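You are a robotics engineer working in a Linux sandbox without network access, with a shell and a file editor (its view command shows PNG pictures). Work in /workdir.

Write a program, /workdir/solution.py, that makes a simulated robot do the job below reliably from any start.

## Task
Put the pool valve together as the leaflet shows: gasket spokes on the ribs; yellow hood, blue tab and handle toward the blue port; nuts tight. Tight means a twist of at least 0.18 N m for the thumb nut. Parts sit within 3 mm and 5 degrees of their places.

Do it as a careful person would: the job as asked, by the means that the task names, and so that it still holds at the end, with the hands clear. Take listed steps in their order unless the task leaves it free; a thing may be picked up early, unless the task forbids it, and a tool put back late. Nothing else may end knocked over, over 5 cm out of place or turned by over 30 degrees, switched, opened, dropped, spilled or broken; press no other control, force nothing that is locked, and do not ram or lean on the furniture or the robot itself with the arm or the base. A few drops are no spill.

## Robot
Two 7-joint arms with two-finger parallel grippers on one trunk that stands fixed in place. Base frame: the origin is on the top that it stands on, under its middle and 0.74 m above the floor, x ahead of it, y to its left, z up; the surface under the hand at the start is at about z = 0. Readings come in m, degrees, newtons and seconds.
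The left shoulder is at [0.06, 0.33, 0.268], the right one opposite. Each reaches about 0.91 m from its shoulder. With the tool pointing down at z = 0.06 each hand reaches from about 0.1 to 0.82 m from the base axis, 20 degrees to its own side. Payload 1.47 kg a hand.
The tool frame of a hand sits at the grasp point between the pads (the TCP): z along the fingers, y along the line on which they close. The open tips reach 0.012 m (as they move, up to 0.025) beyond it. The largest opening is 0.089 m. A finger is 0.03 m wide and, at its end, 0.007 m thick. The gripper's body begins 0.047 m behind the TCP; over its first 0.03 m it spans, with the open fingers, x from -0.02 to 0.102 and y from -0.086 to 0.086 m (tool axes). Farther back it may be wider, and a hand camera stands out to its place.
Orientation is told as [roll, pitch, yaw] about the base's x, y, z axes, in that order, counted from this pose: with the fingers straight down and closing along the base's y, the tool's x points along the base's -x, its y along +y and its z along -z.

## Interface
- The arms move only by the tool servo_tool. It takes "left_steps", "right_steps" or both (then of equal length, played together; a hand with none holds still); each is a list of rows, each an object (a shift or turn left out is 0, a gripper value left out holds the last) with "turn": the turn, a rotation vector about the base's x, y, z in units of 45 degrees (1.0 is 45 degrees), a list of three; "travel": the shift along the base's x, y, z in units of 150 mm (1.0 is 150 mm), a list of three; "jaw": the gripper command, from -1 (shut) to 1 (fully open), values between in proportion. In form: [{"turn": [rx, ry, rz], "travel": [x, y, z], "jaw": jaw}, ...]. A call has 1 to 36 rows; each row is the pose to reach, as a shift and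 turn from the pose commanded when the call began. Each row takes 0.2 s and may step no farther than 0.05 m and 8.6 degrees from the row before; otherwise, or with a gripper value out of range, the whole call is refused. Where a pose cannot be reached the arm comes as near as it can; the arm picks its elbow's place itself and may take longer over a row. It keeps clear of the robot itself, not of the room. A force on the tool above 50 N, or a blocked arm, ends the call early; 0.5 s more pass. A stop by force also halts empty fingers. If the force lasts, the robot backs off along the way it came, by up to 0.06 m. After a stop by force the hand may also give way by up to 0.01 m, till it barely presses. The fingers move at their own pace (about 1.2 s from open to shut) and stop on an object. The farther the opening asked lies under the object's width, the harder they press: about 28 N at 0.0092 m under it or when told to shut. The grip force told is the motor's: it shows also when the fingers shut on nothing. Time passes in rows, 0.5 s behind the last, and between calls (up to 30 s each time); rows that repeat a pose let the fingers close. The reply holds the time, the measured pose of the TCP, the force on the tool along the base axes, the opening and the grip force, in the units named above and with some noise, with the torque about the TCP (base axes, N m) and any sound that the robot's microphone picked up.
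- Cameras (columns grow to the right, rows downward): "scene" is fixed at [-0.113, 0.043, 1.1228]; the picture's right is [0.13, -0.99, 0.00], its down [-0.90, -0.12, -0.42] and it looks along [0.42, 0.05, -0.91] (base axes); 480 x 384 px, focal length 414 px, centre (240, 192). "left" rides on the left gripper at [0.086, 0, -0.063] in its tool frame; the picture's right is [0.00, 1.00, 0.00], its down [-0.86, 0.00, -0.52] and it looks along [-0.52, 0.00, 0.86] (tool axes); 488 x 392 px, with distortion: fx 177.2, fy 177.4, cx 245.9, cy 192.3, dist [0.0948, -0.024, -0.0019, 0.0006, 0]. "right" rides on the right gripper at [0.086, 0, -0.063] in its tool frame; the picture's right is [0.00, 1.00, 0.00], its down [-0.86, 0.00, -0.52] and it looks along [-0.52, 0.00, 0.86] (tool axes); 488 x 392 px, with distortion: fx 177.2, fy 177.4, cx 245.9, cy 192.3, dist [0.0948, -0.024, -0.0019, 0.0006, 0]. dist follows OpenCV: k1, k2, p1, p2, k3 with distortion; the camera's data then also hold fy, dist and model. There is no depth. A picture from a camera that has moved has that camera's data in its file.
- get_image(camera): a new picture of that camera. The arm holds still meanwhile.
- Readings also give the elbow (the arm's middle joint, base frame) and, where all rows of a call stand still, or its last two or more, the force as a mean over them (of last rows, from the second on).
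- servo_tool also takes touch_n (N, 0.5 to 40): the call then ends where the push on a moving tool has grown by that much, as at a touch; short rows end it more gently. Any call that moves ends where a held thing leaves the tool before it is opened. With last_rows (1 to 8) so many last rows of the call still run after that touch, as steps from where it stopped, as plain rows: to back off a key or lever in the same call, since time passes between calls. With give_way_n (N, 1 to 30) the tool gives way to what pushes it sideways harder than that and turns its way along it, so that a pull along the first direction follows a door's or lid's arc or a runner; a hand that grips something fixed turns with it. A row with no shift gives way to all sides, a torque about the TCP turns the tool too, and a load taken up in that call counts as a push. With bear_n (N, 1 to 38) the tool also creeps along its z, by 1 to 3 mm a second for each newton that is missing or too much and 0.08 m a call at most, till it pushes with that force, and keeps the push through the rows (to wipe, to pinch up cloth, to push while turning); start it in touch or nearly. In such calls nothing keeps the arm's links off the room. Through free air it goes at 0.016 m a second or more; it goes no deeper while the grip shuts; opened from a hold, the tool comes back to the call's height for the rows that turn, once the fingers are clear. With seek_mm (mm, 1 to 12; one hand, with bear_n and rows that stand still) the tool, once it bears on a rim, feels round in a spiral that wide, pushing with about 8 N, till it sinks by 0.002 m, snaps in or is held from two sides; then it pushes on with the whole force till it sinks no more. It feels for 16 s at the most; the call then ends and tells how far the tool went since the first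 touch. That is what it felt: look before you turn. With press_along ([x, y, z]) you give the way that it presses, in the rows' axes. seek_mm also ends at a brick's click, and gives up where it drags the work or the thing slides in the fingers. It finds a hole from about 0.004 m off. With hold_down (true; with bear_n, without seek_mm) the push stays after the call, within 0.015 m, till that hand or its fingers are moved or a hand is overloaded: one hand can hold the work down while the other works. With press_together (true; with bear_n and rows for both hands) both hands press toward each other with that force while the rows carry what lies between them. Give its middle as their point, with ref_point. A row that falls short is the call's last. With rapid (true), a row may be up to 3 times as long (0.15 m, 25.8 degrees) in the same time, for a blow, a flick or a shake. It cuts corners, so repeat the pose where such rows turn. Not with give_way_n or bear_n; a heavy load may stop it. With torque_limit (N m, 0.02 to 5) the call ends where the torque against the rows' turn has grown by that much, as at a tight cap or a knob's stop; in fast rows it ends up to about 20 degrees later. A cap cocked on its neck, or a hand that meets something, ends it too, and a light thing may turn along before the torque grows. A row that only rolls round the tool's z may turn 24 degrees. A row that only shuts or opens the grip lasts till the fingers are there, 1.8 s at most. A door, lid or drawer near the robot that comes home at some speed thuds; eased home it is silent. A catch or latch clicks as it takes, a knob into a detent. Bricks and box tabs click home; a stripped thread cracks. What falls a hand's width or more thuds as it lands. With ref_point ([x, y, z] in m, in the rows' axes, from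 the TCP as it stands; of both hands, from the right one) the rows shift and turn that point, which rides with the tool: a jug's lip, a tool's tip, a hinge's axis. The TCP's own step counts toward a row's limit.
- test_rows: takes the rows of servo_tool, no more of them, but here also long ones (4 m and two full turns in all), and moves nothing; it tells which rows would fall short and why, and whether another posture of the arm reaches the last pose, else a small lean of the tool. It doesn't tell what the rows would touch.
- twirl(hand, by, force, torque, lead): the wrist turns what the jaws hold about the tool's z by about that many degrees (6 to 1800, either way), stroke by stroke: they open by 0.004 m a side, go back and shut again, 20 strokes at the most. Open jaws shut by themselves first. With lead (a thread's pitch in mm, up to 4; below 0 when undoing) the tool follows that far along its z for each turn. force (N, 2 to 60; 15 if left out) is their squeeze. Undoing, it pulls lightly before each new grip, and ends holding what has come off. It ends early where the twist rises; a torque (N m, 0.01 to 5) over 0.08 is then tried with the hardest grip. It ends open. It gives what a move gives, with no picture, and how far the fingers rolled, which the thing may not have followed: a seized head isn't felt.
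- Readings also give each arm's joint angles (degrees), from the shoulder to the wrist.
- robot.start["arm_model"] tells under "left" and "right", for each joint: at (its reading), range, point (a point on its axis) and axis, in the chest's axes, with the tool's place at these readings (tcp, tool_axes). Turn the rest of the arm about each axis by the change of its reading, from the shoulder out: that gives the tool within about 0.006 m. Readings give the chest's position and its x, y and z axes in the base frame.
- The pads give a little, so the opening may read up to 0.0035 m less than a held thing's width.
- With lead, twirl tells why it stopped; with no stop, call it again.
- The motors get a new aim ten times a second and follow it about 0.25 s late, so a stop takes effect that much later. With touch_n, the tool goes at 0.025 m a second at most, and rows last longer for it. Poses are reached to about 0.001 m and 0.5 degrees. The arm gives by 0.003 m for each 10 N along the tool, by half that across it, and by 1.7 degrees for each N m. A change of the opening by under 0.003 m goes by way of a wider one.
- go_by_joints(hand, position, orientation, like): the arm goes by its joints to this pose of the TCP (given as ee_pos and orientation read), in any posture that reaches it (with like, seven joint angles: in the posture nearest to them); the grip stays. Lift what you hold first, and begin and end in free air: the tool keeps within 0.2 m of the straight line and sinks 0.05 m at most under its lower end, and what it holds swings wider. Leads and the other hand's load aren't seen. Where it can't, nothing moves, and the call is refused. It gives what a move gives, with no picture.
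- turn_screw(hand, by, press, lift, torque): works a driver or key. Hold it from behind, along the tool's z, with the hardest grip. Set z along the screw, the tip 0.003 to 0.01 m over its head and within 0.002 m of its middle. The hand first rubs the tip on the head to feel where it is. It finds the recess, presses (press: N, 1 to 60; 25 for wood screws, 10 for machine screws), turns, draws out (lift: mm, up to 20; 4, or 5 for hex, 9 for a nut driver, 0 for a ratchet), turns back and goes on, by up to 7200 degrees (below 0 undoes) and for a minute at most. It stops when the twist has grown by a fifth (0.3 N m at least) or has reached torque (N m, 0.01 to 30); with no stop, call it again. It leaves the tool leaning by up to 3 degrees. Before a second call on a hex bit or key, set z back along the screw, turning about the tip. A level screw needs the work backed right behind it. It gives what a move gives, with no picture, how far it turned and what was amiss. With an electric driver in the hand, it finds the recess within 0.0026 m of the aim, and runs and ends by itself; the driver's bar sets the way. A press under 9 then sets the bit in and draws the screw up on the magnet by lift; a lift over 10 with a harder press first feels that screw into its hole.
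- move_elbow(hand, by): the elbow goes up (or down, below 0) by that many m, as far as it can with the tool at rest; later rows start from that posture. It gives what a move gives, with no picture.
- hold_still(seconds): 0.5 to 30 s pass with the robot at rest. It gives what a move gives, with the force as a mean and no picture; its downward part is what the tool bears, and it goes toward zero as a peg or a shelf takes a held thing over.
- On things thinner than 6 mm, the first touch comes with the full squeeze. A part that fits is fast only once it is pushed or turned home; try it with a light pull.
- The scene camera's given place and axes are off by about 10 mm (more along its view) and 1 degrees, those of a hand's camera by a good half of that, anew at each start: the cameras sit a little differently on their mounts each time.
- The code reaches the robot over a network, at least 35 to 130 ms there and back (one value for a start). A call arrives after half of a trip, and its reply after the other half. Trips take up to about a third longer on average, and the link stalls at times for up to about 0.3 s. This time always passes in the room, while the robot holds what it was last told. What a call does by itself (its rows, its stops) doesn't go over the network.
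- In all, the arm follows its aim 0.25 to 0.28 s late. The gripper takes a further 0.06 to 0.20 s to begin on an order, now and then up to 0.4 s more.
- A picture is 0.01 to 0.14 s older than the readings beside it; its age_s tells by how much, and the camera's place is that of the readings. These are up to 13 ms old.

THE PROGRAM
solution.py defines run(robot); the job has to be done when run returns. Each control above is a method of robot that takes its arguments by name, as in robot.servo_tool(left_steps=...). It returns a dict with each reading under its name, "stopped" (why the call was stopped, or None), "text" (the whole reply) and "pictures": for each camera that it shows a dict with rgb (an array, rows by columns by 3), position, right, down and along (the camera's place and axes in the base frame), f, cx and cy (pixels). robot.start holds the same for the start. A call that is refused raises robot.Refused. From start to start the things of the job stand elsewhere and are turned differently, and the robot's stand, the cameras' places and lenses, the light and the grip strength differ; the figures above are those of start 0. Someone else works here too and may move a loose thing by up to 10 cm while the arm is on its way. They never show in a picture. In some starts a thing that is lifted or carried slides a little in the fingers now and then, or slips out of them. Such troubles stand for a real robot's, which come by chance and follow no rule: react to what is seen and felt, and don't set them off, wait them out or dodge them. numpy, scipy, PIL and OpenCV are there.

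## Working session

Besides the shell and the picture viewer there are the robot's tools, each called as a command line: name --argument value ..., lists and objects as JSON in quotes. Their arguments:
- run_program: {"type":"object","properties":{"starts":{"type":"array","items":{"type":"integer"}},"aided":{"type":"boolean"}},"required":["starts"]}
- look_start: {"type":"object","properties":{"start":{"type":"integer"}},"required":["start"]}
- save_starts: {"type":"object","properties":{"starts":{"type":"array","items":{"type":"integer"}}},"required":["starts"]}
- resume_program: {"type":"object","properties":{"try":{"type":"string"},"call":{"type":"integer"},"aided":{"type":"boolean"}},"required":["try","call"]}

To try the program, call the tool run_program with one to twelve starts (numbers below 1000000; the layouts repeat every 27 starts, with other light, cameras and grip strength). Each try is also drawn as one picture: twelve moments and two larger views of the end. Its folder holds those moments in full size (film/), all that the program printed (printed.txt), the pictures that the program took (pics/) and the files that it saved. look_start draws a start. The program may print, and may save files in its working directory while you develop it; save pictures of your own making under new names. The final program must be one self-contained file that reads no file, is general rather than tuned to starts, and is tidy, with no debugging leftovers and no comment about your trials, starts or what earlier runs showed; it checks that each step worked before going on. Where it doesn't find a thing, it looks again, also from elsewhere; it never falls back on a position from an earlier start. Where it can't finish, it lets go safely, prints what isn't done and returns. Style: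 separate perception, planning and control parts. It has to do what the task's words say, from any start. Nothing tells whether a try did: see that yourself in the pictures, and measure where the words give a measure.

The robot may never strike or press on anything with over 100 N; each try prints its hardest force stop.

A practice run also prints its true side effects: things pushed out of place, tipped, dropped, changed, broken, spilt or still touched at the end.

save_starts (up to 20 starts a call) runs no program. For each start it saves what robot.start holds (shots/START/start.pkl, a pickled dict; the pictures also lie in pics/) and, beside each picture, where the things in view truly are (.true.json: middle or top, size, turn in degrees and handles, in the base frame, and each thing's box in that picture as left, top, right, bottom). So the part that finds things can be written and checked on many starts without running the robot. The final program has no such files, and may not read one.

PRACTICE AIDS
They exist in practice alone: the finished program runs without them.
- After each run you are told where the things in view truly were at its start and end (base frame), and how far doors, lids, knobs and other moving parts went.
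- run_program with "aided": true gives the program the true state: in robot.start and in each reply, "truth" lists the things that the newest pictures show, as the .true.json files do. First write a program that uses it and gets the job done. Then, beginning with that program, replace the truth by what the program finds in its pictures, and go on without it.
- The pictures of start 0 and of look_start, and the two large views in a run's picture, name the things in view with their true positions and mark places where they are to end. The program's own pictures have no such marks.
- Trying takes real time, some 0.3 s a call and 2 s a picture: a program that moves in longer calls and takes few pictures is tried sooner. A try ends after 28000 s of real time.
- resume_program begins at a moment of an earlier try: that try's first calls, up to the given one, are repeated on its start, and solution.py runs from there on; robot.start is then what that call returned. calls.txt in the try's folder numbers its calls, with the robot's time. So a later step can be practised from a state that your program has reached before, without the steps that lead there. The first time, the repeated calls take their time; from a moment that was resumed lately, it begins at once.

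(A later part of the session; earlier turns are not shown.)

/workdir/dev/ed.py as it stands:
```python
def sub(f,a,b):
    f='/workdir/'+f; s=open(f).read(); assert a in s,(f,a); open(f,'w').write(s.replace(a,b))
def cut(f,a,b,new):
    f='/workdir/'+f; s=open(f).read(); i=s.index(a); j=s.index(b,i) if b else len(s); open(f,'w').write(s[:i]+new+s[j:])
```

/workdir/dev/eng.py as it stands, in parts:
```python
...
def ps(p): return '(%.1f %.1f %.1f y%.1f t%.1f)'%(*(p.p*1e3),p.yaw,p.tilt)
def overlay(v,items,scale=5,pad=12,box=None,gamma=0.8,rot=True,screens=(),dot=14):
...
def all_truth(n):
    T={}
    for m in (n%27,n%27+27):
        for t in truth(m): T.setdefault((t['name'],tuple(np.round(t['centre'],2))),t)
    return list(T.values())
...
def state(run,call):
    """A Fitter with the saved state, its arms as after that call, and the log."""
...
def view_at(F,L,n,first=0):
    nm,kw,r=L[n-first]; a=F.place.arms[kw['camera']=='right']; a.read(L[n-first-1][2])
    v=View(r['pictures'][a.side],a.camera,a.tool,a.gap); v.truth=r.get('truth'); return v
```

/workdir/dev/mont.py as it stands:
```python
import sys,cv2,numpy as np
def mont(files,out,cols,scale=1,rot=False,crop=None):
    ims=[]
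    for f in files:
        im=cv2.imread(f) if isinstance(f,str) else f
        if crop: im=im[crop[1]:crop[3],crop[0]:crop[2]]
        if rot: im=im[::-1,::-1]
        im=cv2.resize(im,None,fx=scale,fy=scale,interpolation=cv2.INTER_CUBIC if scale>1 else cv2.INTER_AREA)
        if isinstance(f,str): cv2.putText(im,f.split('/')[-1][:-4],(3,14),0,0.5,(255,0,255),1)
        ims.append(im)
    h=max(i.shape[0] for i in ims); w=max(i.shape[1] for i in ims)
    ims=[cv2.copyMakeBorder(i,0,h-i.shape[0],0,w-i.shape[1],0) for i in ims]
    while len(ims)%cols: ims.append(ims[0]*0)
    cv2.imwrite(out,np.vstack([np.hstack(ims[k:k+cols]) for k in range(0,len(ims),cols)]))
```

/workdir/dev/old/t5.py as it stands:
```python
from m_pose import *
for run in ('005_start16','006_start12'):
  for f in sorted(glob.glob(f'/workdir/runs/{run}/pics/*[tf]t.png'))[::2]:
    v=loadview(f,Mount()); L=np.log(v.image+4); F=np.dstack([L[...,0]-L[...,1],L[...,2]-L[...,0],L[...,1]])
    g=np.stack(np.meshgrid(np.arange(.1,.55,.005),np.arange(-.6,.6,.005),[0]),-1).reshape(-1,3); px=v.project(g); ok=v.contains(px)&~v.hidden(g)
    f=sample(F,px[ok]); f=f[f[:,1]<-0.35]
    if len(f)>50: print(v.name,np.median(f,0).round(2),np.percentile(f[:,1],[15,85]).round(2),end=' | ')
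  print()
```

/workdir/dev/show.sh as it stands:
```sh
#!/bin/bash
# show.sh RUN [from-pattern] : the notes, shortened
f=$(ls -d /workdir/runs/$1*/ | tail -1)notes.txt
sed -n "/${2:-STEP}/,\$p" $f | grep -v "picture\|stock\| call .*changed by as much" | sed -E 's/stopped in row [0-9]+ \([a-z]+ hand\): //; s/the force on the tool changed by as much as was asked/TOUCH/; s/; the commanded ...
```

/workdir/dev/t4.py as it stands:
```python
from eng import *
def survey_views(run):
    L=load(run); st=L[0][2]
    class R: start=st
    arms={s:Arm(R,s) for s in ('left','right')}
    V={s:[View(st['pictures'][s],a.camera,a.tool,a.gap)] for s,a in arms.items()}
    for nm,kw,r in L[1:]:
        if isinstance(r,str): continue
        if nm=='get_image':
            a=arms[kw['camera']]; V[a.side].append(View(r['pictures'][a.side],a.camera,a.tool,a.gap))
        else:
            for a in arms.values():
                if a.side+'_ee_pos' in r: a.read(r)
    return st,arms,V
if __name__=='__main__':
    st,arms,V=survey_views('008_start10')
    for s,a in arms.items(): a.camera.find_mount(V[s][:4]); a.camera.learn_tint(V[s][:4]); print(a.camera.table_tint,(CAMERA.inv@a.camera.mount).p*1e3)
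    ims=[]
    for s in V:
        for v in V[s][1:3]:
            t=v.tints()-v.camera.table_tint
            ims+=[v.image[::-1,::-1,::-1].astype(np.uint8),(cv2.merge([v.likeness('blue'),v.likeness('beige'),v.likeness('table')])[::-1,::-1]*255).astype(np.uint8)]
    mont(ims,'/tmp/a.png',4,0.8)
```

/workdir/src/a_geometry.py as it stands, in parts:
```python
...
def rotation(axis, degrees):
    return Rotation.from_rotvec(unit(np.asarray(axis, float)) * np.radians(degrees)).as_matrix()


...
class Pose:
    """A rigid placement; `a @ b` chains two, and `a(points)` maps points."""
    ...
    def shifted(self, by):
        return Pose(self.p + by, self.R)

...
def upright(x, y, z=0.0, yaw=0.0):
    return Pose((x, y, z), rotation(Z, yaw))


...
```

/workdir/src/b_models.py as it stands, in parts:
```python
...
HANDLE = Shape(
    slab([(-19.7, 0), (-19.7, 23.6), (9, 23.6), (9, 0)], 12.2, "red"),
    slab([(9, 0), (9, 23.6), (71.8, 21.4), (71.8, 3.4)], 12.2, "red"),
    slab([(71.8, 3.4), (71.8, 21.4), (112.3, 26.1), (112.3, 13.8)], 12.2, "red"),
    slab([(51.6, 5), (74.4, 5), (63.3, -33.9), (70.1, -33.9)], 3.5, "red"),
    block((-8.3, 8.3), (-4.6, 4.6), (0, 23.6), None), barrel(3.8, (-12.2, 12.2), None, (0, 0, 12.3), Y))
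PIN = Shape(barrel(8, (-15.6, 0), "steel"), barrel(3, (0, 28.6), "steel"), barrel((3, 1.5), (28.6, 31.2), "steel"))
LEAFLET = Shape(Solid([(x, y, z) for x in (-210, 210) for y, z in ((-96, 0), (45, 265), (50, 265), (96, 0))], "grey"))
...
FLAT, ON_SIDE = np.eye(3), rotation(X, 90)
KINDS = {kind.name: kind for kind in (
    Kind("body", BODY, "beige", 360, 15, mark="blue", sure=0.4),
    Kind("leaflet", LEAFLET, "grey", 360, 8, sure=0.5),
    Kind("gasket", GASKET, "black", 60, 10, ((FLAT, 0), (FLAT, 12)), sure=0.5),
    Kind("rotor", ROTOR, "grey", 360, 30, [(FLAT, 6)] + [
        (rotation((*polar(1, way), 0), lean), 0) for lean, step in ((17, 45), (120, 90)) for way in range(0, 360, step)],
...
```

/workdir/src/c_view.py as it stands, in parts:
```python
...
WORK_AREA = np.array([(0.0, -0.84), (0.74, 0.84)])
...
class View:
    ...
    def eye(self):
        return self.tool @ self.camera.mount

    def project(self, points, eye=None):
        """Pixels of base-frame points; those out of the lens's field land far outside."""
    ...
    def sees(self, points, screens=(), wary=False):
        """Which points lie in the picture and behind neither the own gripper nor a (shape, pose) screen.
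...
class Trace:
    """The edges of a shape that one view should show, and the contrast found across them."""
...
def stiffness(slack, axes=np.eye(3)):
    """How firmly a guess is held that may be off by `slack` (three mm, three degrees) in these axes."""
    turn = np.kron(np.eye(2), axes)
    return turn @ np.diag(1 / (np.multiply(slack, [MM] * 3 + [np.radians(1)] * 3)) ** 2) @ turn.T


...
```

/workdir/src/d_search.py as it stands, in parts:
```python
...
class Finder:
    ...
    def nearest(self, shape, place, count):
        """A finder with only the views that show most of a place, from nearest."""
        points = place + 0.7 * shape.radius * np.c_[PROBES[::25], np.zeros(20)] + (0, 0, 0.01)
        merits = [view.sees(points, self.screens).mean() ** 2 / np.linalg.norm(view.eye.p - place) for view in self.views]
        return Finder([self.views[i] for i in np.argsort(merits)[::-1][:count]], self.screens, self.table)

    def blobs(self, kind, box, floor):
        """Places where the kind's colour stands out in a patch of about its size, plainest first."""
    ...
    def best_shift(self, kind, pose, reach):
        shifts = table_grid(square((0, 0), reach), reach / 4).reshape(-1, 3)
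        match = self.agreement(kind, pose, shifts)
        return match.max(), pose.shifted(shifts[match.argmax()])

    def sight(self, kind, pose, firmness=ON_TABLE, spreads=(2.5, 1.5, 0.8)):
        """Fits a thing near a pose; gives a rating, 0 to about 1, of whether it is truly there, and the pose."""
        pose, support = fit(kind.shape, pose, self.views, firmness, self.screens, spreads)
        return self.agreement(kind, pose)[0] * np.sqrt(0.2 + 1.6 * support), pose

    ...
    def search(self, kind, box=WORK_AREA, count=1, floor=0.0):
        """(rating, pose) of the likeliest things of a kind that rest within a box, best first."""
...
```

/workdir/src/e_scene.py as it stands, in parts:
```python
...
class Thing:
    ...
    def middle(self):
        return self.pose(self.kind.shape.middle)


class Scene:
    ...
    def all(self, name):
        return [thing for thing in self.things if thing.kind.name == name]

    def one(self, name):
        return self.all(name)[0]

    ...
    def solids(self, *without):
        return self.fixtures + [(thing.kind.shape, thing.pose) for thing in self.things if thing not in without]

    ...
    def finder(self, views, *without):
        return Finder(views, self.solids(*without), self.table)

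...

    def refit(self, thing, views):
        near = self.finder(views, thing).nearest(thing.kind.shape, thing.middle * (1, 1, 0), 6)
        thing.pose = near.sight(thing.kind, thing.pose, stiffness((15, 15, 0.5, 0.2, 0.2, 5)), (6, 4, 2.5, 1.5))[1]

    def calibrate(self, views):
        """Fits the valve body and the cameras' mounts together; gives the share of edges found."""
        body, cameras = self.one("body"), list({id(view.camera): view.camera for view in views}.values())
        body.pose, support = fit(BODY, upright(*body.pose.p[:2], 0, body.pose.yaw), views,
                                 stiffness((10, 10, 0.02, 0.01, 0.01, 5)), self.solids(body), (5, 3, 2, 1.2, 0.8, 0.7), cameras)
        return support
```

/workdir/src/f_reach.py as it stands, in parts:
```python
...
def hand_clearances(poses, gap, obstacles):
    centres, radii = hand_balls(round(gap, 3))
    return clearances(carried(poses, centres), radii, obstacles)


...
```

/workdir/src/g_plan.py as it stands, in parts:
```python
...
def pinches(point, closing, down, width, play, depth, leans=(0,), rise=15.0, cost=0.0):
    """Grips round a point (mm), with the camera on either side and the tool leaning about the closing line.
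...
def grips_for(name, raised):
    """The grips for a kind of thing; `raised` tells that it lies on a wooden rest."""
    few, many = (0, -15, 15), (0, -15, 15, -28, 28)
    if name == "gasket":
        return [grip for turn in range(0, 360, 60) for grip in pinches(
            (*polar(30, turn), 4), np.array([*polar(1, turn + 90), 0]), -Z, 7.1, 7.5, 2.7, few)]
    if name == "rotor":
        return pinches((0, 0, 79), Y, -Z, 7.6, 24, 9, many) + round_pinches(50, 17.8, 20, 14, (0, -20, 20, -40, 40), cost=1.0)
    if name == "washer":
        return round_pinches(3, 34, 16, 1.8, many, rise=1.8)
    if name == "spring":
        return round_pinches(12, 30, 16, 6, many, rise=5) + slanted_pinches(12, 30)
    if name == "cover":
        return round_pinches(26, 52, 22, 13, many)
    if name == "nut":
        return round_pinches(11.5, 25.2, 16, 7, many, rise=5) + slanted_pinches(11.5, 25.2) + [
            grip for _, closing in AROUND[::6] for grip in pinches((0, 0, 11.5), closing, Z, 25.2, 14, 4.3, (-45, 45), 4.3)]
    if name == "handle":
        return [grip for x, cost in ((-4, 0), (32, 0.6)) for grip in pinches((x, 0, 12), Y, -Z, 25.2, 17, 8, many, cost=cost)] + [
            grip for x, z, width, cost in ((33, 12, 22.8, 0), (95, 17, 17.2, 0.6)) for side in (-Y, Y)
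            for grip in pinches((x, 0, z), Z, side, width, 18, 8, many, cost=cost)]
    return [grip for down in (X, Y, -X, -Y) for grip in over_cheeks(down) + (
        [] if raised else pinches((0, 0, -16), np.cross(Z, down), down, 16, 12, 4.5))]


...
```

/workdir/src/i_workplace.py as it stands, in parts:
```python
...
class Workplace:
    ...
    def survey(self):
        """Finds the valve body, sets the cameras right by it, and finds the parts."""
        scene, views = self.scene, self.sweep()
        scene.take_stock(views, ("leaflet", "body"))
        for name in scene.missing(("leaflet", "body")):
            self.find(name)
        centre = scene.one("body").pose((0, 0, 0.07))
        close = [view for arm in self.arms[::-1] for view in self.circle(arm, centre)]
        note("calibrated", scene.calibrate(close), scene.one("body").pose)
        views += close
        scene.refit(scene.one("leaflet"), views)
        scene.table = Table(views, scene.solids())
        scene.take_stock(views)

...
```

```bash
cd /workdir/dev; cat > t35.py <<'EOF'
from eng import *
import os
f=sorted(glob.glob('/workdir/runs/020_start17/state_*.pkl'),key=lambda f:int(f.split('_')[-1][:-4]))[0]; call=int(f.split('_')[-1][:-4])
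F,L=state('020_start17',call); sc=F.scene
print([t for t in all_truth(17) if t['name'] in('leaflet','valve handle')][:2])
V=[view_at(F,L,i) for i in range(1,call) if L[i][0]=='get_image']
h=sc.one('handle'); V=sorted([v for v in V if v.sees(h.middle[None],sc.solids(h))[0]],key=lambda v:np.linalg.norm(v.eye.p-h.middle))[:4]
ims=[]
for v in V:
    c=v.project(h.middle[None])[0].astype(int); box=[max(c[0]-70,0),max(c[1]-60,0),c[0]+70,c[1]+60]
    ims.append(overlay(v,[(LEAFLET,sc.one('leaflet').pose),(HANDLE,h.pose)],4,box=box,dot=10))
mont(ims,'/tmp/m.png',2)
G=grips_for('handle',False)
for nm in ('leaflet','nut'):
    ob=[(t.kind.shape,t.pose) for t in sc.all(nm)]
    print(nm,np.array([hand_clearances([h.pose@g.tool],g.opening,ob)[0] for g in G]).round(3)*1e3)
EOF
OPENBLAS_NUM_THREADS=1 python3 t35.py
```

```text
[{'name': 'valve handle', 'centre': [0.559, 0.049, 0.013], 'size': [0.132, 0.025, 0.06], 'yaw': 93.0, 'tilt': 90, 'foot_top_z': [0.0, 0.025], 'box': [143, 183, 201, 207]}, {'name': 'leaflet', 'centre': [0.682, 0.189, 0.133], 'size': [0.42, 0.193, 0.265], 'yaw': -89.0, 'tilt': 0, 'foot_top_z': [0.0, 0.265], 'box': [119, 199, 343, 361]}]
leaflet [-72. -48. -71. -23. -72. -72. -71. -41. -72. -42. -71. -70. -71. -48. -71. -71. -71. -70. -71. -45.  -1.  -1.  -1.  -1.  -1.  -1.  -1.  -1.  -1.  -1.  -3.  -6.  -6.  -6.  -6.  -3.  -6.  -6.  -6.
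  -6.  -2.  -2.  -2.  -2.  -2.  -2.  -2.  -2.  -2.  -2.  -3.  -6.  -6.  -6.  -6.  -3.  -6.  -6.  -6.  -6.]
nut [40. 40. 40. 38. 40. 40. 40. 40. 40. 39. 40. 40. 40. 20. 40. 40. 40. 40. 40. 40. 40. 40. 40. 40. 40. 40. 37. 40. 15. 40. 40. 25. 40.  2. 40. 40. 40. 40. 40. 40. 33. 35. 37. 33. 40. 33. 37. 35. 19.
 33. 36. 31. 36. 19. 36. 36. 36. 38. 36. 40.]
```

View /tmp/m.png

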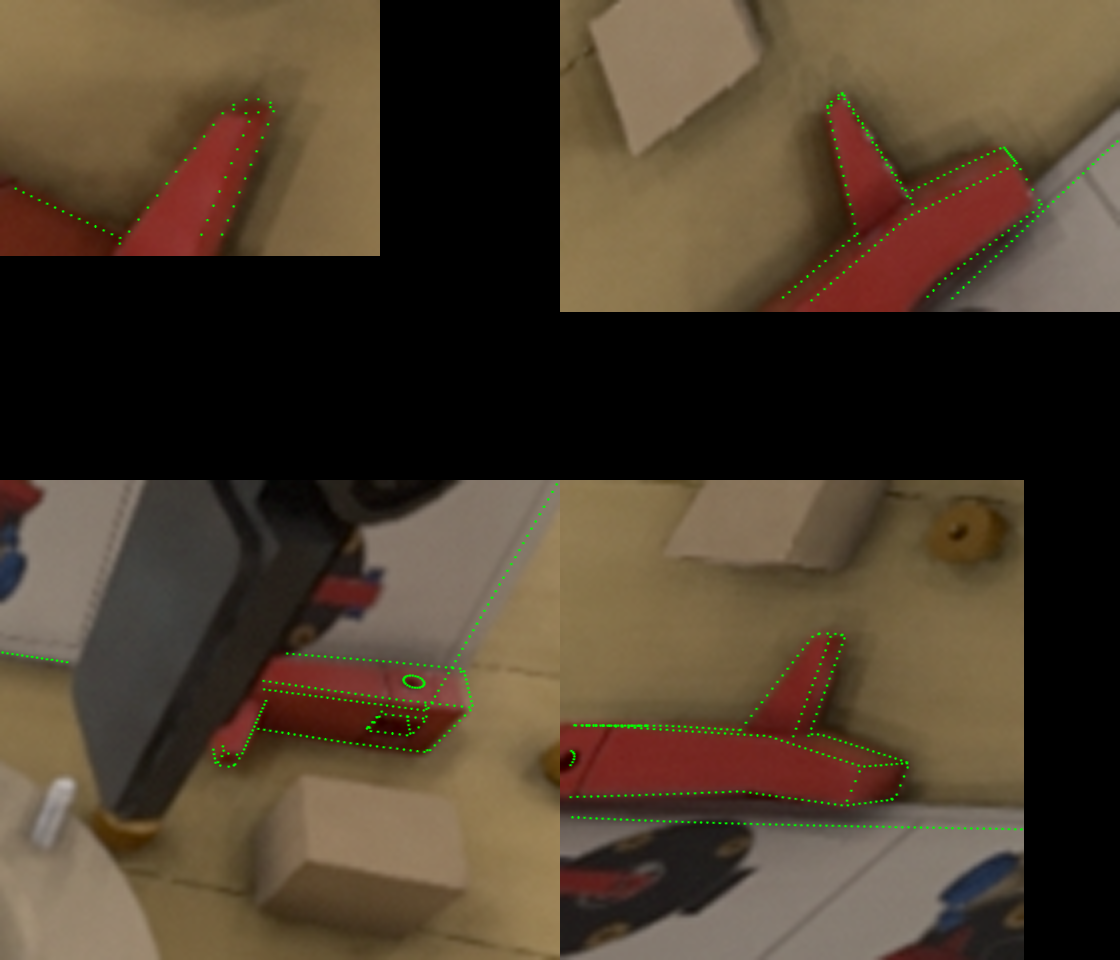

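```bash
cd /workdir/dev; cat > t36.py <<'EOF'
from eng import *
for run in ('019_start1','019_start2','019_start3','019_start6','020_start5','020_start15','020_start17'):
    f=sorted(glob.glob(f'/workdir/runs/{run}/state_*.pkl'),key=lambda f:int(f.split('_')[-1][:-4]))[0]; call=int(f.split('_')[-1][:-4])
    F,L=state(run,call); sc=F.scene; n=int(run.split('start')[1])
    t=[t for t in all_truth(n) if t['name']=='leaflet'][0]
    print(run,ps(sc.one('leaflet').pose),t['centre'],t['yaw'],t['size'],ps(sc.one('body').pose),np.round(sc.table.span,3))
    if n in (17,5):
        V=[view_at(F,L,i) for i in range(1,call) if L[i][0]=='get_image']
        tr=upright(*t['centre'][:2],0,t['yaw'])
        V=sorted(V,key=lambda v:-len(Trace(LEAFLET,tr,v,(),2).pixels))[:3]
        mont([overlay(v,[(LEAFLET,tr)],600,dot=10) for v in V],f'/tmp/m{n}.png',3)
mont(['/tmp/m17.png','/tmp/m5.png'],'/tmp/m.png',1)
EOF
OPENBLAS_NUM_THREADS=1 python3 t36.py
```

```text
019_start1 (689.1 -47.8 1.7 y-90.1 t1.0) [0.686, -0.05, 0.133] -90.0 [0.42, 0.193, 0.265] (340.0 -0.0 -0.0 y-89.9 t0.0) [-0.66  0.66]
019_start2 (613.1 -39.7 0.7 y-89.3 t2.4) [0.613, -0.044, 0.133] -89.0 [0.42, 0.193, 0.265] (290.0 0.0 0.0 y-90.5 t0.0) [-0.66  0.66]
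019_start3 (661.8 -76.7 1.1 y-95.4 t0.6) [0.661, -0.061, 0.133] -96.0 [0.42, 0.193, 0.265] (340.1 -100.0 -0.0 y-89.9 t0.0) [-0.76  0.56]
019_start6 (670.6 165.7 0.8 y-83.2 t1.1) [0.667, 0.164, 0.133] -82.0 [0.42, 0.193, 0.265] (340.0 99.9 -0.0 y-89.7 t0.0) [-0.56  0.75]
020_start5 (577.5 190.5 2.1 y-92.1 t2.1) [0.578, 0.192, 0.133] -91.0 [0.42, 0.193, 0.265] (240.0 199.9 0.0 y-90.4 t0.0) [-0.46  0.84]
020_start15 (688.9 71.0 2.4 y-91.1 t0.5) [0.685, 0.09, 0.133] -91.0 [0.42, 0.193, 0.265] (340.0 99.9 -0.0 y-89.8 t0.0) [-0.56  0.75]
020_start17 (688.1 193.7 -0.2 y-87.9 t1.0) [0.682, 0.189, 0.133] -89.0 [0.42, 0.193, 0.265] (340.0 199.9 -0.0 y-89.8 t0.0) [-0.46  0.84]
```

View /tmp/m.png

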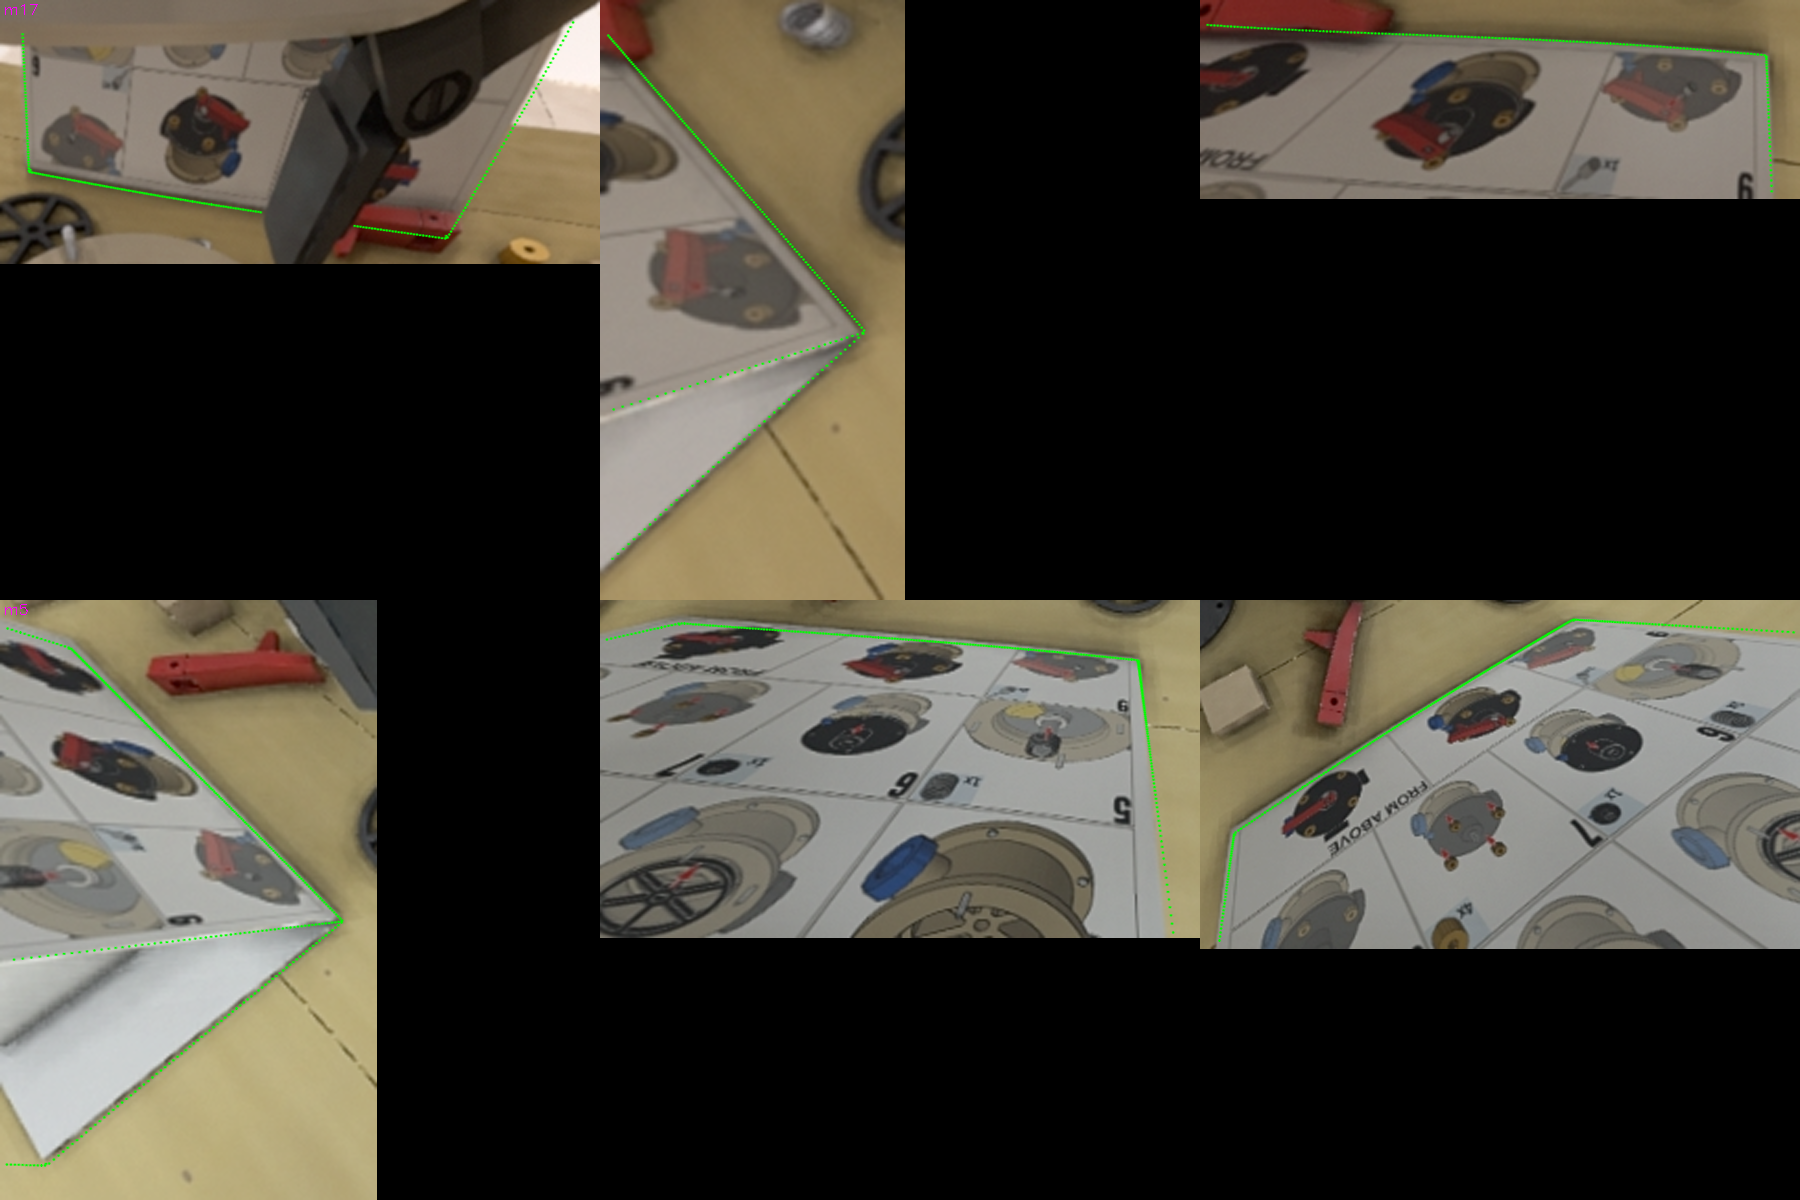

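```bash
cd /workdir; python3 - <<'EOF'
import sys; sys.path.append('dev')
from ed import *
cut('src/e_scene.py','    def refit(self','    def calibrate(','''    def refit(self, thing, views):
        """Places anew a large thing that stands flat on the table."""
        near = self.finder(views, thing).nearest(thing.kind.shape, thing.middle * (1, 1, 0), 6)
        guess = near.best_shift(thing.kind, upright(*thing.pose.p[:2], 0, thing.pose.yaw), 0.02)[1]
        thing.pose = max((near.sight(thing.kind, guess.shifted(-by * X), stiffness((15, 15, 0.1, 0.05, 0.05, 5)), spreads)
                          for by in (0, 0.006) for spreads in ((6, 4, 2.5, 1.5), (3, 2, 1.5))), key=lambda sighting: sighting[0])[1]

''')
sub('src/g_plan.py','''            for grip in pinches((x, 0, z), Z, side, width, 18, 8, many, cost=cost)]
''','''            for grip in pinches((x, 0, z), Z, side, width, 18, 8, many, cost=cost)] + [
            grip for side in (-Y, Y) for grip in pinches((63.7, 0, -17.5), X, side, 19.7, 14, 7, cost=2.5)]
''')
EOF
cd dev; cat > t36.py <<'EOF'
from eng import *
for run in sys.argv[1:]:
    f=sorted(glob.glob(f'/workdir/runs/{run}/state_*.pkl'),key=lambda f:int(f.split('_')[-1][:-4]))[0]; call=int(f.split('_')[-1][:-4])
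    F,L=state(run,call); sc=F.scene; n=int(run.split('start')[1])
    t=[t for t in all_truth(n) if t['name']=='leaflet'][0]
    V=[view_at(F,L,i) for i in range(1,call) if L[i][0]=='get_image']
    sc.things=[x for x in sc.things if x.kind.name in('leaflet','body')]
    a=ps(sc.one('leaflet').pose); t0=time.time(); sc.refit(sc.one('leaflet'),V)
    print(run,a,ps(sc.one('leaflet').pose),t['centre'],t['yaw'],time.time()-t0)
EOF
OPENBLAS_NUM_THREADS=1 python3 t36.py 019_start1 019_start2 019_start3 019_start6 020_start5 020_start15 020_start17;  OPENBLAS_NUM_THREADS=1 python3 t9.py 17
```

```text
019_start1 (689.1 -47.8 1.7 y-90.1 t1.0) (691.5 -55.2 0.1 y-89.8 t0.1) [0.686, -0.05, 0.133] -90.0 0.3810453414916992
019_start2 (613.1 -39.7 0.7 y-89.3 t2.4) (616.3 -44.2 0.4 y-89.6 t0.1) [0.613, -0.044, 0.133] -89.0 0.3555922508239746
019_start3 (661.8 -76.7 1.1 y-95.4 t0.6) (665.0 -61.2 0.3 y-95.9 t0.2) [0.661, -0.061, 0.133] -96.0 0.3315308094024658
019_start6 (670.6 165.7 0.8 y-83.2 t1.1) (671.2 165.5 0.1 y-82.2 t0.0) [0.667, 0.164, 0.133] -82.0 0.3330817222595215
020_start5 (577.5 190.5 2.1 y-92.1 t2.1) (577.0 190.3 0.5 y-91.9 t0.2) [0.578, 0.192, 0.133] -91.0 0.37523841857910156
020_start15 (688.9 71.0 2.4 y-91.1 t0.5) (687.7 72.8 0.4 y-91.1 t0.2) [0.685, 0.09, 0.133] -91.0 0.33088111877441406
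020_start17 (688.1 193.7 -0.2 y-87.9 t1.0) (689.4 188.4 0.1 y-88.1 t0.0) [0.682, 0.189, 0.133] -89.0 0.33864688873291016
17 gas:l0/1.4 rot:l16/0.6 was:l0/1.3 spr:r0/0.0 cov:l0/0.6 nut:r0/0.0 nut:r15/0.4 nut:r0/0.1 nut:r28/0.7 han:lH0/3.6 pin:r18/2.1
```

```bash
cd /workdir; python3 - <<'EOF'
import sys; sys.path.append('dev')
from ed import *
cut('src/e_scene.py','    def refit(self','    def calibrate(','''    def refit_leaflet(self, views):
        """Places the leaflet anew, erring toward the work."""
        leaflet = self.one("leaflet")
        near = self.finder(views, leaflet).nearest(LEAFLET, leaflet.middle * (1, 1, 0), 6)
        guess = near.best_shift(leaflet.kind, upright(*leaflet.pose.p[:2], 0, leaflet.pose.yaw), 0.02)[1]
        pose = near.sight(leaflet.kind, guess, stiffness((15, 15, 0.1, 0.05, 0.05, 5)), (6, 4, 2.5, 1.5))[1]
        leaflet.pose = pose.shifted(-0.004 * pose.R[:, 1])

''')
sub('src/i_workplace.py','scene.refit(scene.one("leaflet"), views)','scene.refit_leaflet(views)')
sub('dev/t36.py',"sc.refit(sc.one('leaflet'),V)","sc.refit_leaflet(V)")
EOF
cd dev; OPENBLAS_NUM_THREADS=1 python3 t36.py 019_start1 019_start2 019_start3 019_start6 020_start5 020_start15 020_start17; W=200 ./show.sh 020_start5 "STEP" "travel\|loose\|before\|settled" | head -90
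```

```text
019_start1 (689.1 -47.8 1.7 y-90.1 t1.0) (693.7 -55.8 -0.1 y-91.4 t0.1) [0.686, -0.05, 0.133] -90.0 0.16002631187438965
019_start2 (613.1 -39.7 0.7 y-89.3 t2.4) (612.7 -44.3 0.3 y-89.4 t0.1) [0.613, -0.044, 0.133] -89.0 0.14133167266845703
019_start3 (661.8 -76.7 1.1 y-95.4 t0.6) (661.0 -60.8 0.3 y-95.9 t0.2) [0.661, -0.061, 0.133] -96.0 0.11253213882446289
019_start6 (670.6 165.7 0.8 y-83.2 t1.1) (667.5 164.3 0.0 y-82.3 t0.1) [0.667, 0.164, 0.133] -82.0 0.11827874183654785
020_start5 (577.5 190.5 2.1 y-92.1 t2.1) (576.4 189.3 0.5 y-91.5 t0.1) [0.578, 0.192, 0.133] -91.0 0.13480281829833984
020_start15 (688.9 71.0 2.4 y-91.1 t0.5) (684.0 73.7 0.4 y-91.2 t0.2) [0.685, 0.09, 0.133] -91.0 0.12076663970947266
020_start17 (688.1 193.7 -0.2 y-87.9 t1.0) (687.2 187.9 -0.1 y-88.3 t0.1) [0.682, 0.189, 0.133] -89.0 0.12098264694213867
 76.2 STEP 0 gasket after call 48 
 76.2 choose gasket (389.1 385.8 10.6 y35.8 t3.8) to_seat 2.423 left (415.0 402.7 35.6 y35.8 t176.2) | err [1.4 -1.3 7.6] true y-84 t3
 102.8 track gasket 0.9837 (387.8 387.1 3.5 y36.0 t3.5) 2 | err [0. 0. 0.5] true y-84 t3
 111.2 at grip [-0.8221 0.0133 0.3949] 
 112.5 clasp gasket 0.0073 0.0071 [0.08 0.02 0.06] 
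 118.4 regard gasket (238.1 201.7 116.0 y-30.8 t0.5) 0.5728 [0.0521 -0.14 0.2664] [-0.0341 -0.5416 0.4912] | err [0.2 -0.3 0. ] true y-150 t0
 121.2 insert [0.09 0.02 44.28] [-0.3927 0.2114 -0.0728] [0.5 0.4 -0.1] 
 121.2 insert [0.09 0.02 44.28] [-0.3927 0.2114 -0.0728] [0.5 0.4 -0.1] 
 124.0 insert [-0.4688 0.0069 -0.2207] [-0.2062 0.3348 -0.071 ] [0.4 -0.7 2. ] TOUCH 
 130.7 INSPECT gasket 0.8843 (239.8 200.0 51.0 y-30.7 t0.5) [0.976 0.587] 1 | err [0.8 -0.1 1. ] true y-150 t0
 130.7 STEP 1 rotor after call 73 
 130.7 choose rotor (155.1 606.2 19.5 y174.0 t18.2) to_seat 1.782 left (154.1 635.7 109.6 y174.0 t161.8) | err [0.7 0.7 0.7] true y177 t18
 140.6 track rotor 0.9046 (154.4 604.9 18.0 y176.6 t18.6) 2 | err [0.2 -0.3 -0.9] true y177 t18
 148.5 at grip [-0.3699 -0.1564 0.1632] 
 150.0 clasp rotor 0.008 0.0076 [-0.18 0.21 -0.16] 
 161.4 regard rotor (239.2 198.9 121.8 y-90.6 t0.6) 0.4504 [-0.0805 0.47 -0.1185] [-0.2671 0.1257 0.1276] | err [-0.5 0.2 -1.2] true y-90 t1
 166.0 insert [-0.29 -0.58 35.65] [0.0252 0.3064 -0.2656] [-0.2 0.1 -2. ] 
 166.0 insert [-0.29 -0.58 35.65] [0.0252 0.3064 -0.2656] [-0.2 0.1 -2. ] 
 168.4 insert [-0.3206 -0.5784 -0.7534] [0.025 0.2064 -0.2666] [-1. -0.2 -0.1] TOUCH 
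 174.0 INSPECT rotor 0.8927 (239.9 198.5 60.5 y-90.6 t0.4) [1.56 0.48] 1 | err [0.1 -0.7 0.5] true y-90 t0
 174.0 STEP 2 washer after call 100 
 174.0 choose washer (332.9 397.2 0.5 y-0.0 t1.2) to_seat 2.499 right (332.9 398.1 29.3 y75.1 t163.9) | err [1.8 -1.8 0.5] true y77 t0
 191.3 track washer 0.8678 (331.5 399.3 -0.3 y1.6 t0.8) 2 | err [0.5 0.3 -0.3] true y77 t0
 199.3 at grip [0.76 0.74 -1.28] 
 200.8 clasp washer 0.0343 0.034 [-0.2 0.01 0.79] 
 205.8 regard washer (240.1 198.4 179.8 y14.6 t0.5) 0.496 [0.0543 -0.2465 0.9426] [-0.1748 -0.6072 -0.001 ] | err [0.1 -0.6 -1.2] true y92 t1
 208.4 insert [-0.21 0.4 77.02] [0.1653 0.0472 -0.0415] [-0.7 0. -0.2] 
 208.4 insert [-0.21 0.4 77.02] [0.1653 0.0472 -0.0415] [-0.7 0. -0.2] 
 210.1 insert [-0.31 0.5 63.02] [0.1653 0.0473 0.0585] [0.4 -0.4 -0.1] TOUCH 
 211.2 regard washer (239.7 200.0 141.7 y14.6 t1.8) 0.4609 [-0.56 -0.01 1.74] [-0. -1.93 0. ] | err [-0.3 -0.9 -3.3] true y92 t4
 211.2 insert [-0.24 0.05 61.38] [-1.76 0.07 -0.02] [-0.15 -0.15 -0.01] 
 211.2 insert [-0.24 0.05 61.38] [-1.76 0.07 -0.02] [-0.15 -0.15 -0.01] 
 212.7 insert [-0.14 0.35 61.08] [-1.76 0.07 -0.02] [0.3 0.7 -0.9] TOUCH 
 224.2 call 124 servo_tool it sank and bears again, or is held from two sides [] 
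 224.2 insert [0.26 -1.85 -5.97] [-0.4603 0.0476 -0.2244] [-0.17 -1.15 4.55] it sank and bears again, or is held from two sides 
 224.2 insert [0.26 -1.85 -5.97] [-0.4603 0.0476 -0.2244] [-0.17 -1.15 4.55] it sank and bears again, or is held from two sides 
 229.9 INSPECT washer 0.9645 (240.4 198.6 79.1 y14.6 t2.7) [1.31 1.63] 1 | err [0.4 0.8 1.1] true y93 t0
 229.9 STEP 3 spring after call 129 
 229.9 choose spring (428.5 547.3 -0.0 y0.0 t1.9) to_seat 1.226 left (429.0 548.2 30.7 y30.0 t178.1) | err [-0.3 -0.3 -0. ] true y90 t0
 243.5 track spring 0.7916 (428.5 548.1 -0.3 y2.2 t2.5) 2 | err [-0.1 0.4 -0.3] true y90 t0
 253.3 at grip [-0.8005 -0.1618 -0.887 ] 
 254.8 clasp spring 0.031 0.03 [-0.28 -0.01 0.07] 
 260.8 regard spring (241.7 199.8 178.3 y-60.5 t5.5) 0.3479 [-0.33 0.08 1.33] [0.52 5.65 -0.04] | err [-1.4 0.3 -1.7] true y30 t2
 265.6 insert [0.12 -0.67 72.45] [-0.1081 0.0303 -0.0758] [-0.3 -0.2 -0.1] 
 265.6 insert [0.12 -0.67 72.45] [-0.1081 0.0303 -0.0758] [-0.3 -0.2 -0.1] 
 269.2 insert [1.02 -0.67 -1.45] [-0.1081 0.0303 -0.0758] [0.3 -0.3 -1.3] 
 278.4 INSPECT spring 0.82 (240.1 198.1 82.6 y-60.2 t1.8) [2.34 1.06] 1 | err [-0.6 0.3 -1.4] true y32 t0
 278.4 STEP 4 cover after call 163 
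 278.4 SETBACK there is no way to take the pin as it seems to lie 
 288.3 find pin [0.1989 0.0532 0.0129] 0.6768 (202.4 188.1 76.5 y-177.6 t90.7) | err [-249.9 308.9 58.4] true y-104 t90
 288.3 choose cover (216.1 6.8 -0.8 y-89.4 t1.5) to_seat 0.5873 right (215.8 7.7 34.5 y60.6 t178.5) | err [-4. 17.2 -1.4] true y-85 t0
 304.6 track cover 0.7149 (220.1 -6.8 -0.4 y-86.8 t2.6) 2 | err [0.8 4. -0.8] true y-85 t0
 312.2 at grip [-0.1007 -0.8556 0.4822] 
 314.2 clasp cover 0.052 0.052 [0.04 -0.2 0.54] 
 319.3 regard cover (241.8 197.4 180.3 y-89.1 t3.1) 0.3009 [-1.82 -0.37 -0.24] [0.37 2.93 -1.56] | err [0.4 1.3 -0.9] true y-88 t3
 322.0 insert [0.3 -0.02 71.14] [0.0266 0.3057 0.0372] [0.6 -0.6 -2.3] 
 322.0 insert [0.3 -0.02 71.14] [0.0266 0.3057 0.0372] [0.6 -0.6 -2.3] 
 325.9 insert [-0.4529 -0.7992 -0.5691] [0.1969 0.1995 -0.2623] [-0.3 0.2 -2.9] TOUCH 
 331.3 INSPECT cover 0.9963 (240.2 199.4 84.3 y-90.2 t0.4) [0.9384 0.4276] 1 | err [0.2 0.4 -1.4] true y-90 t0
 331.3 STEP 5 nut after call 193 
 331.3 choose nut (58.7 -129.1 0.5 y-0.0 t1.3) to_seat 2.489 left (65.1 -129.8 33.0 y0.4 t165.1) | err [-1.3 1.7 -0. ] true y-70 t0
 347.5 track nut 0.7491 (59.8 -131.4 -0.1 y10.0 t0.1) 2 | err [-0.2 -0.4 -0.6] true y-70 t0
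 355.5 at grip [0.0561 0.4548 0.0677] 
 356.8 clasp nut 0.0239 0.0252 [0.11 0.14 0.36] 
 362.2 regard nut (295.0 146.3 136.6 y-45.6 t0.8) 0.5882 [0.7242 -0.0047 -0.4133] [0.1465 -0.5808 0.0023] | err [1.1 -0.8 0.1] true y-113 t0
 364.9 insert [0.12 -0.6 14.35] [-0.1199 -0.2673 0.3977] [0.8 0. -0.8] 
 364.9 insert [0.12 -0.6 14.35] [-0.1199 -0.2673 0.3977] [0.8 0. -0.8] 
 366.2 insert [0.36 -0.44 4.44] [-0.1904 -0.3381 0.3978] [0. -0.1 0.9] TOUCH 
 367.4 regard nut (293.3 146.1 102.9 y-45.1 t0.7) 0.6129 [0.47 -0.02 1.69] [-0.13 -0.9814 -0.0023] | err [1.3 -1. 0.4] true y-112 t0
 367.4 insert [0.62 -0.47 3.36] [0.5476 0.4524 0.271 ] [0.99 0.42 -0.67] 
 367.4 insert [0.62 -0.47 3.36] [0.5476 0.4524 0.271 ] [0.99 0.42 -0.67] 
 368.6 insert [0.5545 -0.6208 -0.2479] [0.4767 0.382 0.3711] [1.9 0.8 0.9] 
 370.9 STEP 6 nut after call 220 
 370.9 choose nut (71.7 -226.6 0.9 y0.0 t0.7) to_seat 3.33 left (76.4 -222.4 33.4 y45.2 t165.2) | err [-2.3 1.3 0.4] true y-8 t0
 379.8 SETBACK the left arm did not get to its pose 
 381.5 choose nut (71.7 -226.6 0.9 y0.0 t0.7) to_seat 3.158 left (76.4 -222.4 33.4 y45.2 t165.2) | err [-2.3 1.3 0.4] true y-8 t0
 384.8 SETBACK the left arm did not get to its pose 
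 386.5 choose nut (71.7 -226.6 0.9 y0.0 t0.7) to_seat 3.158 left (76.4 -222.4 33.4 y45.2 t165.2) | err [-2.3 1.3 0.4] true y-8 t0
 390.0 SETBACK the left arm did not get to its pose 
 391.7 choose nut (71.7 -226.6 0.9 y0.0 t0.7) to_seat 3.158 left (76.4 -222.4 33.4 y45.2 t165.2) | err [-2.3 1.3 0.4] true y-8 t0
 395.2 SETBACK the left arm did not get to its pose 
 396.9 choose nut (71.7 -226.6 0.9 y0.0 t0.7) to_seat 3.158 left (76.4 -222.4 33.4 y45.2 t165.2) | err [-2.3 1.3 0.4] true y-8 t0
 400.3 SETBACK the left arm did not get to its pose 
 402.0 choose nut (71.7 -226.6 0.9 y0.0 t0.7) to_seat 3.158 left (76.4 -222.4 33.4 y45.2 t165.2) | err [-2.3 1.3 0.4] true y-8 t0
 405.5 SETBACK the left arm did not get to its pose 
 407.2 choose nut (71.7 -226.6 0.9 y0.0 t0.7) to_seat 3.158 left (76.4 -222.4 33.4 y45.2 t165.2) | err [-2.3 1.3 0.4] true y-8 t0
 410.6 SETBACK the left arm did not get to its pose 
 412.4 choose nut (71.7 -226.6 0.9 y0.0 t0.7) to_seat 3.158 left (76.4 -222.4 33.4 y45.2 t165.2) | err [-2.3 1.3 0.4] true y-8 t0
 415.8 SETBACK the left arm did not get to its pose 
 417.6 choose nut (71.7 -226.6 0.9 y0.0 t0.7) to_seat 3.158 left (76.4 -222.4 33.4 y45.2 t165.2) | err [-2.3 1.3 0.4] true y-8 t0
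```

```bash
cd /workdir/dev; grep "stock\|calib" ../runs/020_start5/notes.txt | cut -c1-150; grep -n "picture" ../runs/020_start5/notes.txt | sed -n 28,40p; cat t5.py; cat > t37.py <<'EOF'
from eng import *
F,L=state('020_start5',48); sc=F.scene
V=[view_at(F,L,i) for i in range(1,48) if L[i][0]=='get_image']
T=[t for t in all_truth(5) if t['name']=='handle pin'][0]; print(T); c=np.array(T['centre'])
pin=sc.one('pin'); print(ps(pin.pose))
ims=[]
for pt in (c,pin.middle):
    W=sorted([v for v in V if v.sees(pt[None],sc.solids(pin,sc.one('cover')))[0]],key=lambda v:np.linalg.norm(v.eye.p-pt))[:4]
    for v in W:
        q=v.project(pt[None])[0].astype(int); box=[max(q[0]-35,0),max(q[1]-35,0),q[0]+35,q[1]+35]
        ims.append(overlay(v,[(PIN,pin.pose)],5,box=box,dot=10)); print(np.linalg.norm(v.eye.p-pt))
fd=sc.finder(V,pin)
print([np.round(b,3) for b in fd.blobs(KINDS['pin'],WORK_AREA,0)][:8])
print([(round(r,2),ps(p)) for r,p in fd.search(KINDS['pin'],WORK_AREA,4)])
fake=Pose((0.2024,0.1881,0.0765),rotation(Z,-177.6)@ON_SIDE)
for i in range(163,175):
    if L[i][0]=='get_image':
        v=view_at(F,L,i); q=v.project(fake.p[None])[0].astype(int); box=[max(q[0]-35,0),max(q[1]-35,0),q[0]+35,q[1]+35]
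        ims.append(overlay(v,[(PIN,fake)],5,box=box,dot=10))
mont(ims,'/tmp/m.png',4)
EOF
OPENBLAS_NUM_THREADS=1 python3 t37.py
```

```text
  24.2 stock leaflet 0.65 (577.6 187.6 -1.0 y-92.8 t1.0) 
  24.2 stock body 0.64 (238.8 196.4 0.3 y-90.0 t1.2) 
  76.2 calibrated 0.5068 (240.0 199.9 0.0 y-90.4 t0.0) 
  76.2 stock cover 0.37 (216.1 6.8 -0.8 y-89.4 t1.5) | err [-4.  17.2 -1.4] true y-85 t0
  76.2 stock rotor 0.64 (155.1 606.2 19.5 y174.0 t18.2) | err [0.7 0.7 0.7] true y177 t18
  76.2 stock gasket 0.59 (389.1 385.8 10.6 y35.8 t3.8) | err [ 1.4 -1.3  7.6] true y-84 t3
  76.2 stock handle 0.94 (424.5 100.5 11.2 y140.3 t90.0) | err [-0.6 -0.9 -1.6] true y141 t90
  76.2 stock nut 0.7 (223.1 -335.0 1.9 y-0.0 t0.4) | err [0.1 3.  1.4] true y129 t0
  76.2 stock nut 0.69 (58.7 -129.1 0.5 y-0.0 t1.3) | err [-1.3  1.7 -0. ] true y-70 t0
  76.2 stock nut 0.66 (71.7 -226.6 0.9 y0.0 t0.7) | err [-2.3  1.3  0.4] true y-8 t0
  76.2 stock nut 0.66 (458.6 -175.8 0.1 y0.0 t1.1) | err [-2.3  0.1 -0.4] true y97 t0
  76.2 stock spring 0.66 (428.5 547.3 -0.0 y0.0 t1.9) | err [-0.3 -0.3 -0. ] true y90 t0
  76.2 stock washer 0.6 (332.9 397.2 0.5 y-0.0 t1.2) | err [ 0.8 -1.8  0.5] true y76 t0
  76.2 stock pin 0.58 (206.6 54.6 12.9 y-79.8 t90.3) | err [-253.1  166.2   -5.1] true y-104 t90
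132: 260.8   picture 148 left 
141: 278.4   picture 163 left 
146: 283.1   picture 166 left 
148: 288.3   picture 169 left 
153: 300.4   picture 173 right 
155: 304.6   picture 176 right 
161: 319.3   picture 185 right 
170: 331.3   picture 193 right 
176: 343.5   picture 199 left 
178: 347.5   picture 202 left 
184: 362.2   picture 212 left 
193: 367.4   picture 217 left 
from t4 import *
LOUD[0]='-v' in sys.argv
ims=[]
for n in (10,5,18,11):
    t0=time.process_time()
    st,arms,V=survey_views(f'008_start{n}')
    for s,a in arms.items(): a.camera.find_mount(V[s][:4]); a.camera.learn_tint(V[s][:4])
    sc=Scene([a.linkage.shoulder for a in arms.values()]); views=V['left'][:4]+V['right'][:4]; close=V['left'][4:8]+V['right'][-4:] if n!=10 else []
    sc.table=Table(views,sc.solids()); sc.take_stock(views,('leaflet','body'))
    print(n,'body',ps(sc.one('body').pose),sc.table.span)
    if close: print(sc.calibrate(close),ps(sc.one('body').pose))
    views+=close; sc.refit(sc.one('leaflet'),views); sc.table=Table(views,sc.solids()); sc.take_stock(views)
    print(compare(sc,n),'cpu',time.process_time()-t0)
    m=table_map(views,'steel',WORK_AREA,0.01,[(t.kind.shape,t.pose) for t in sc.things if t.kind.name not in('pin','washer','spring')]+sc.fixtures,0.003)[0]
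    ims.append((cv2.merge([m*255.,(sc.table.rest_distances==0)*255.,(sc.table.inside(table_grid(WORK_AREA,MAP_STEP))>0.03)*80.])).astype(np.uint8)[::-1,::-1])
mont(ims,'/tmp/a.png',2,1.6)
{'name': 'handle pin', 'centre': [0.452, -0.113, 0.018], 'size': [0.016, 0.016, 0.047], 'yaw': -104.0, 'tilt': 90, 'foot_top_z': [0.01, 0.026], 'box': [75, 148, 87, 169]}
(206.6 54.6 12.9 y-79.8 t90.3)
0.35819238216769567
0.4064726098098963
0.48744937094753304
0.5479925603731312
0.25114348155891786
0.25200897498465896
0.2679635071893532
0.3099345269227078
[array([0.19, 0.06, 0.  ]), array([ 0.44, -0.12,  0.  ]), array([0.32, 0.4 , 0.  ]), array([0.43, 0.53, 0.  ]), array([ 0.3 , -0.42,  0.  ]), array([ 0.23, -0.1 ,  0.  ]), array([ 0.09, -0.26,  0.  ]), array([ 0.27, -0.42,  0.  ])]
[(np.float64(0.6), '(442.9 -111.3 18.3 y77.6 t90.1)'), (np.float64(0.55), '(175.9 59.8 13.4 y124.1 t89.7)'), (np.float64(0.31), '(87.2 -259.4 17.1 y-92.2 t90.8)'), (np.float64(0.28), '(264.1 -80.6 6.2 y120.8 t91.6)'), (np.float64(0.21), '(429.0 529.3 19.3 y0.1 t90.0)'), (np.float64(0.19), '(324.0 407.0 17.9 y-17.7 t90.4)'), (np.float64(0.15), '(221.9 -112.9 8.5 y-42.1 t90.7)'), (np.float64(0.06), '(315.5 -430.4 7.9 y-91.3 t89.9)'), (np.float64(0.05), '(287.5 -428.2 7.9 y-81.2 t90.0)')]Traceback (most recent call last):
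  File "/workdir/dev/t37.py", line 19, in <module>
    ims.append(overlay(v,[(PIN,fake)],5,box=box,dot=10))
               ~~~~~~~^^^^^^^^^^^^^^^^^^^^^^^^^^^^^^^^^
  File "/workdir/dev/eng.py", line 15, in overlay
    im=cv2.resize(im,None,fx=scale,fy=scale,interpolation=cv2.INTER_CUBIC)
cv2.error: OpenCV(4.12.0) /io/opencv/modules/imgproc/src/resize.cpp:4208: error: (-215:Assertion failed) !ssize.empty() in function 'resize'
```

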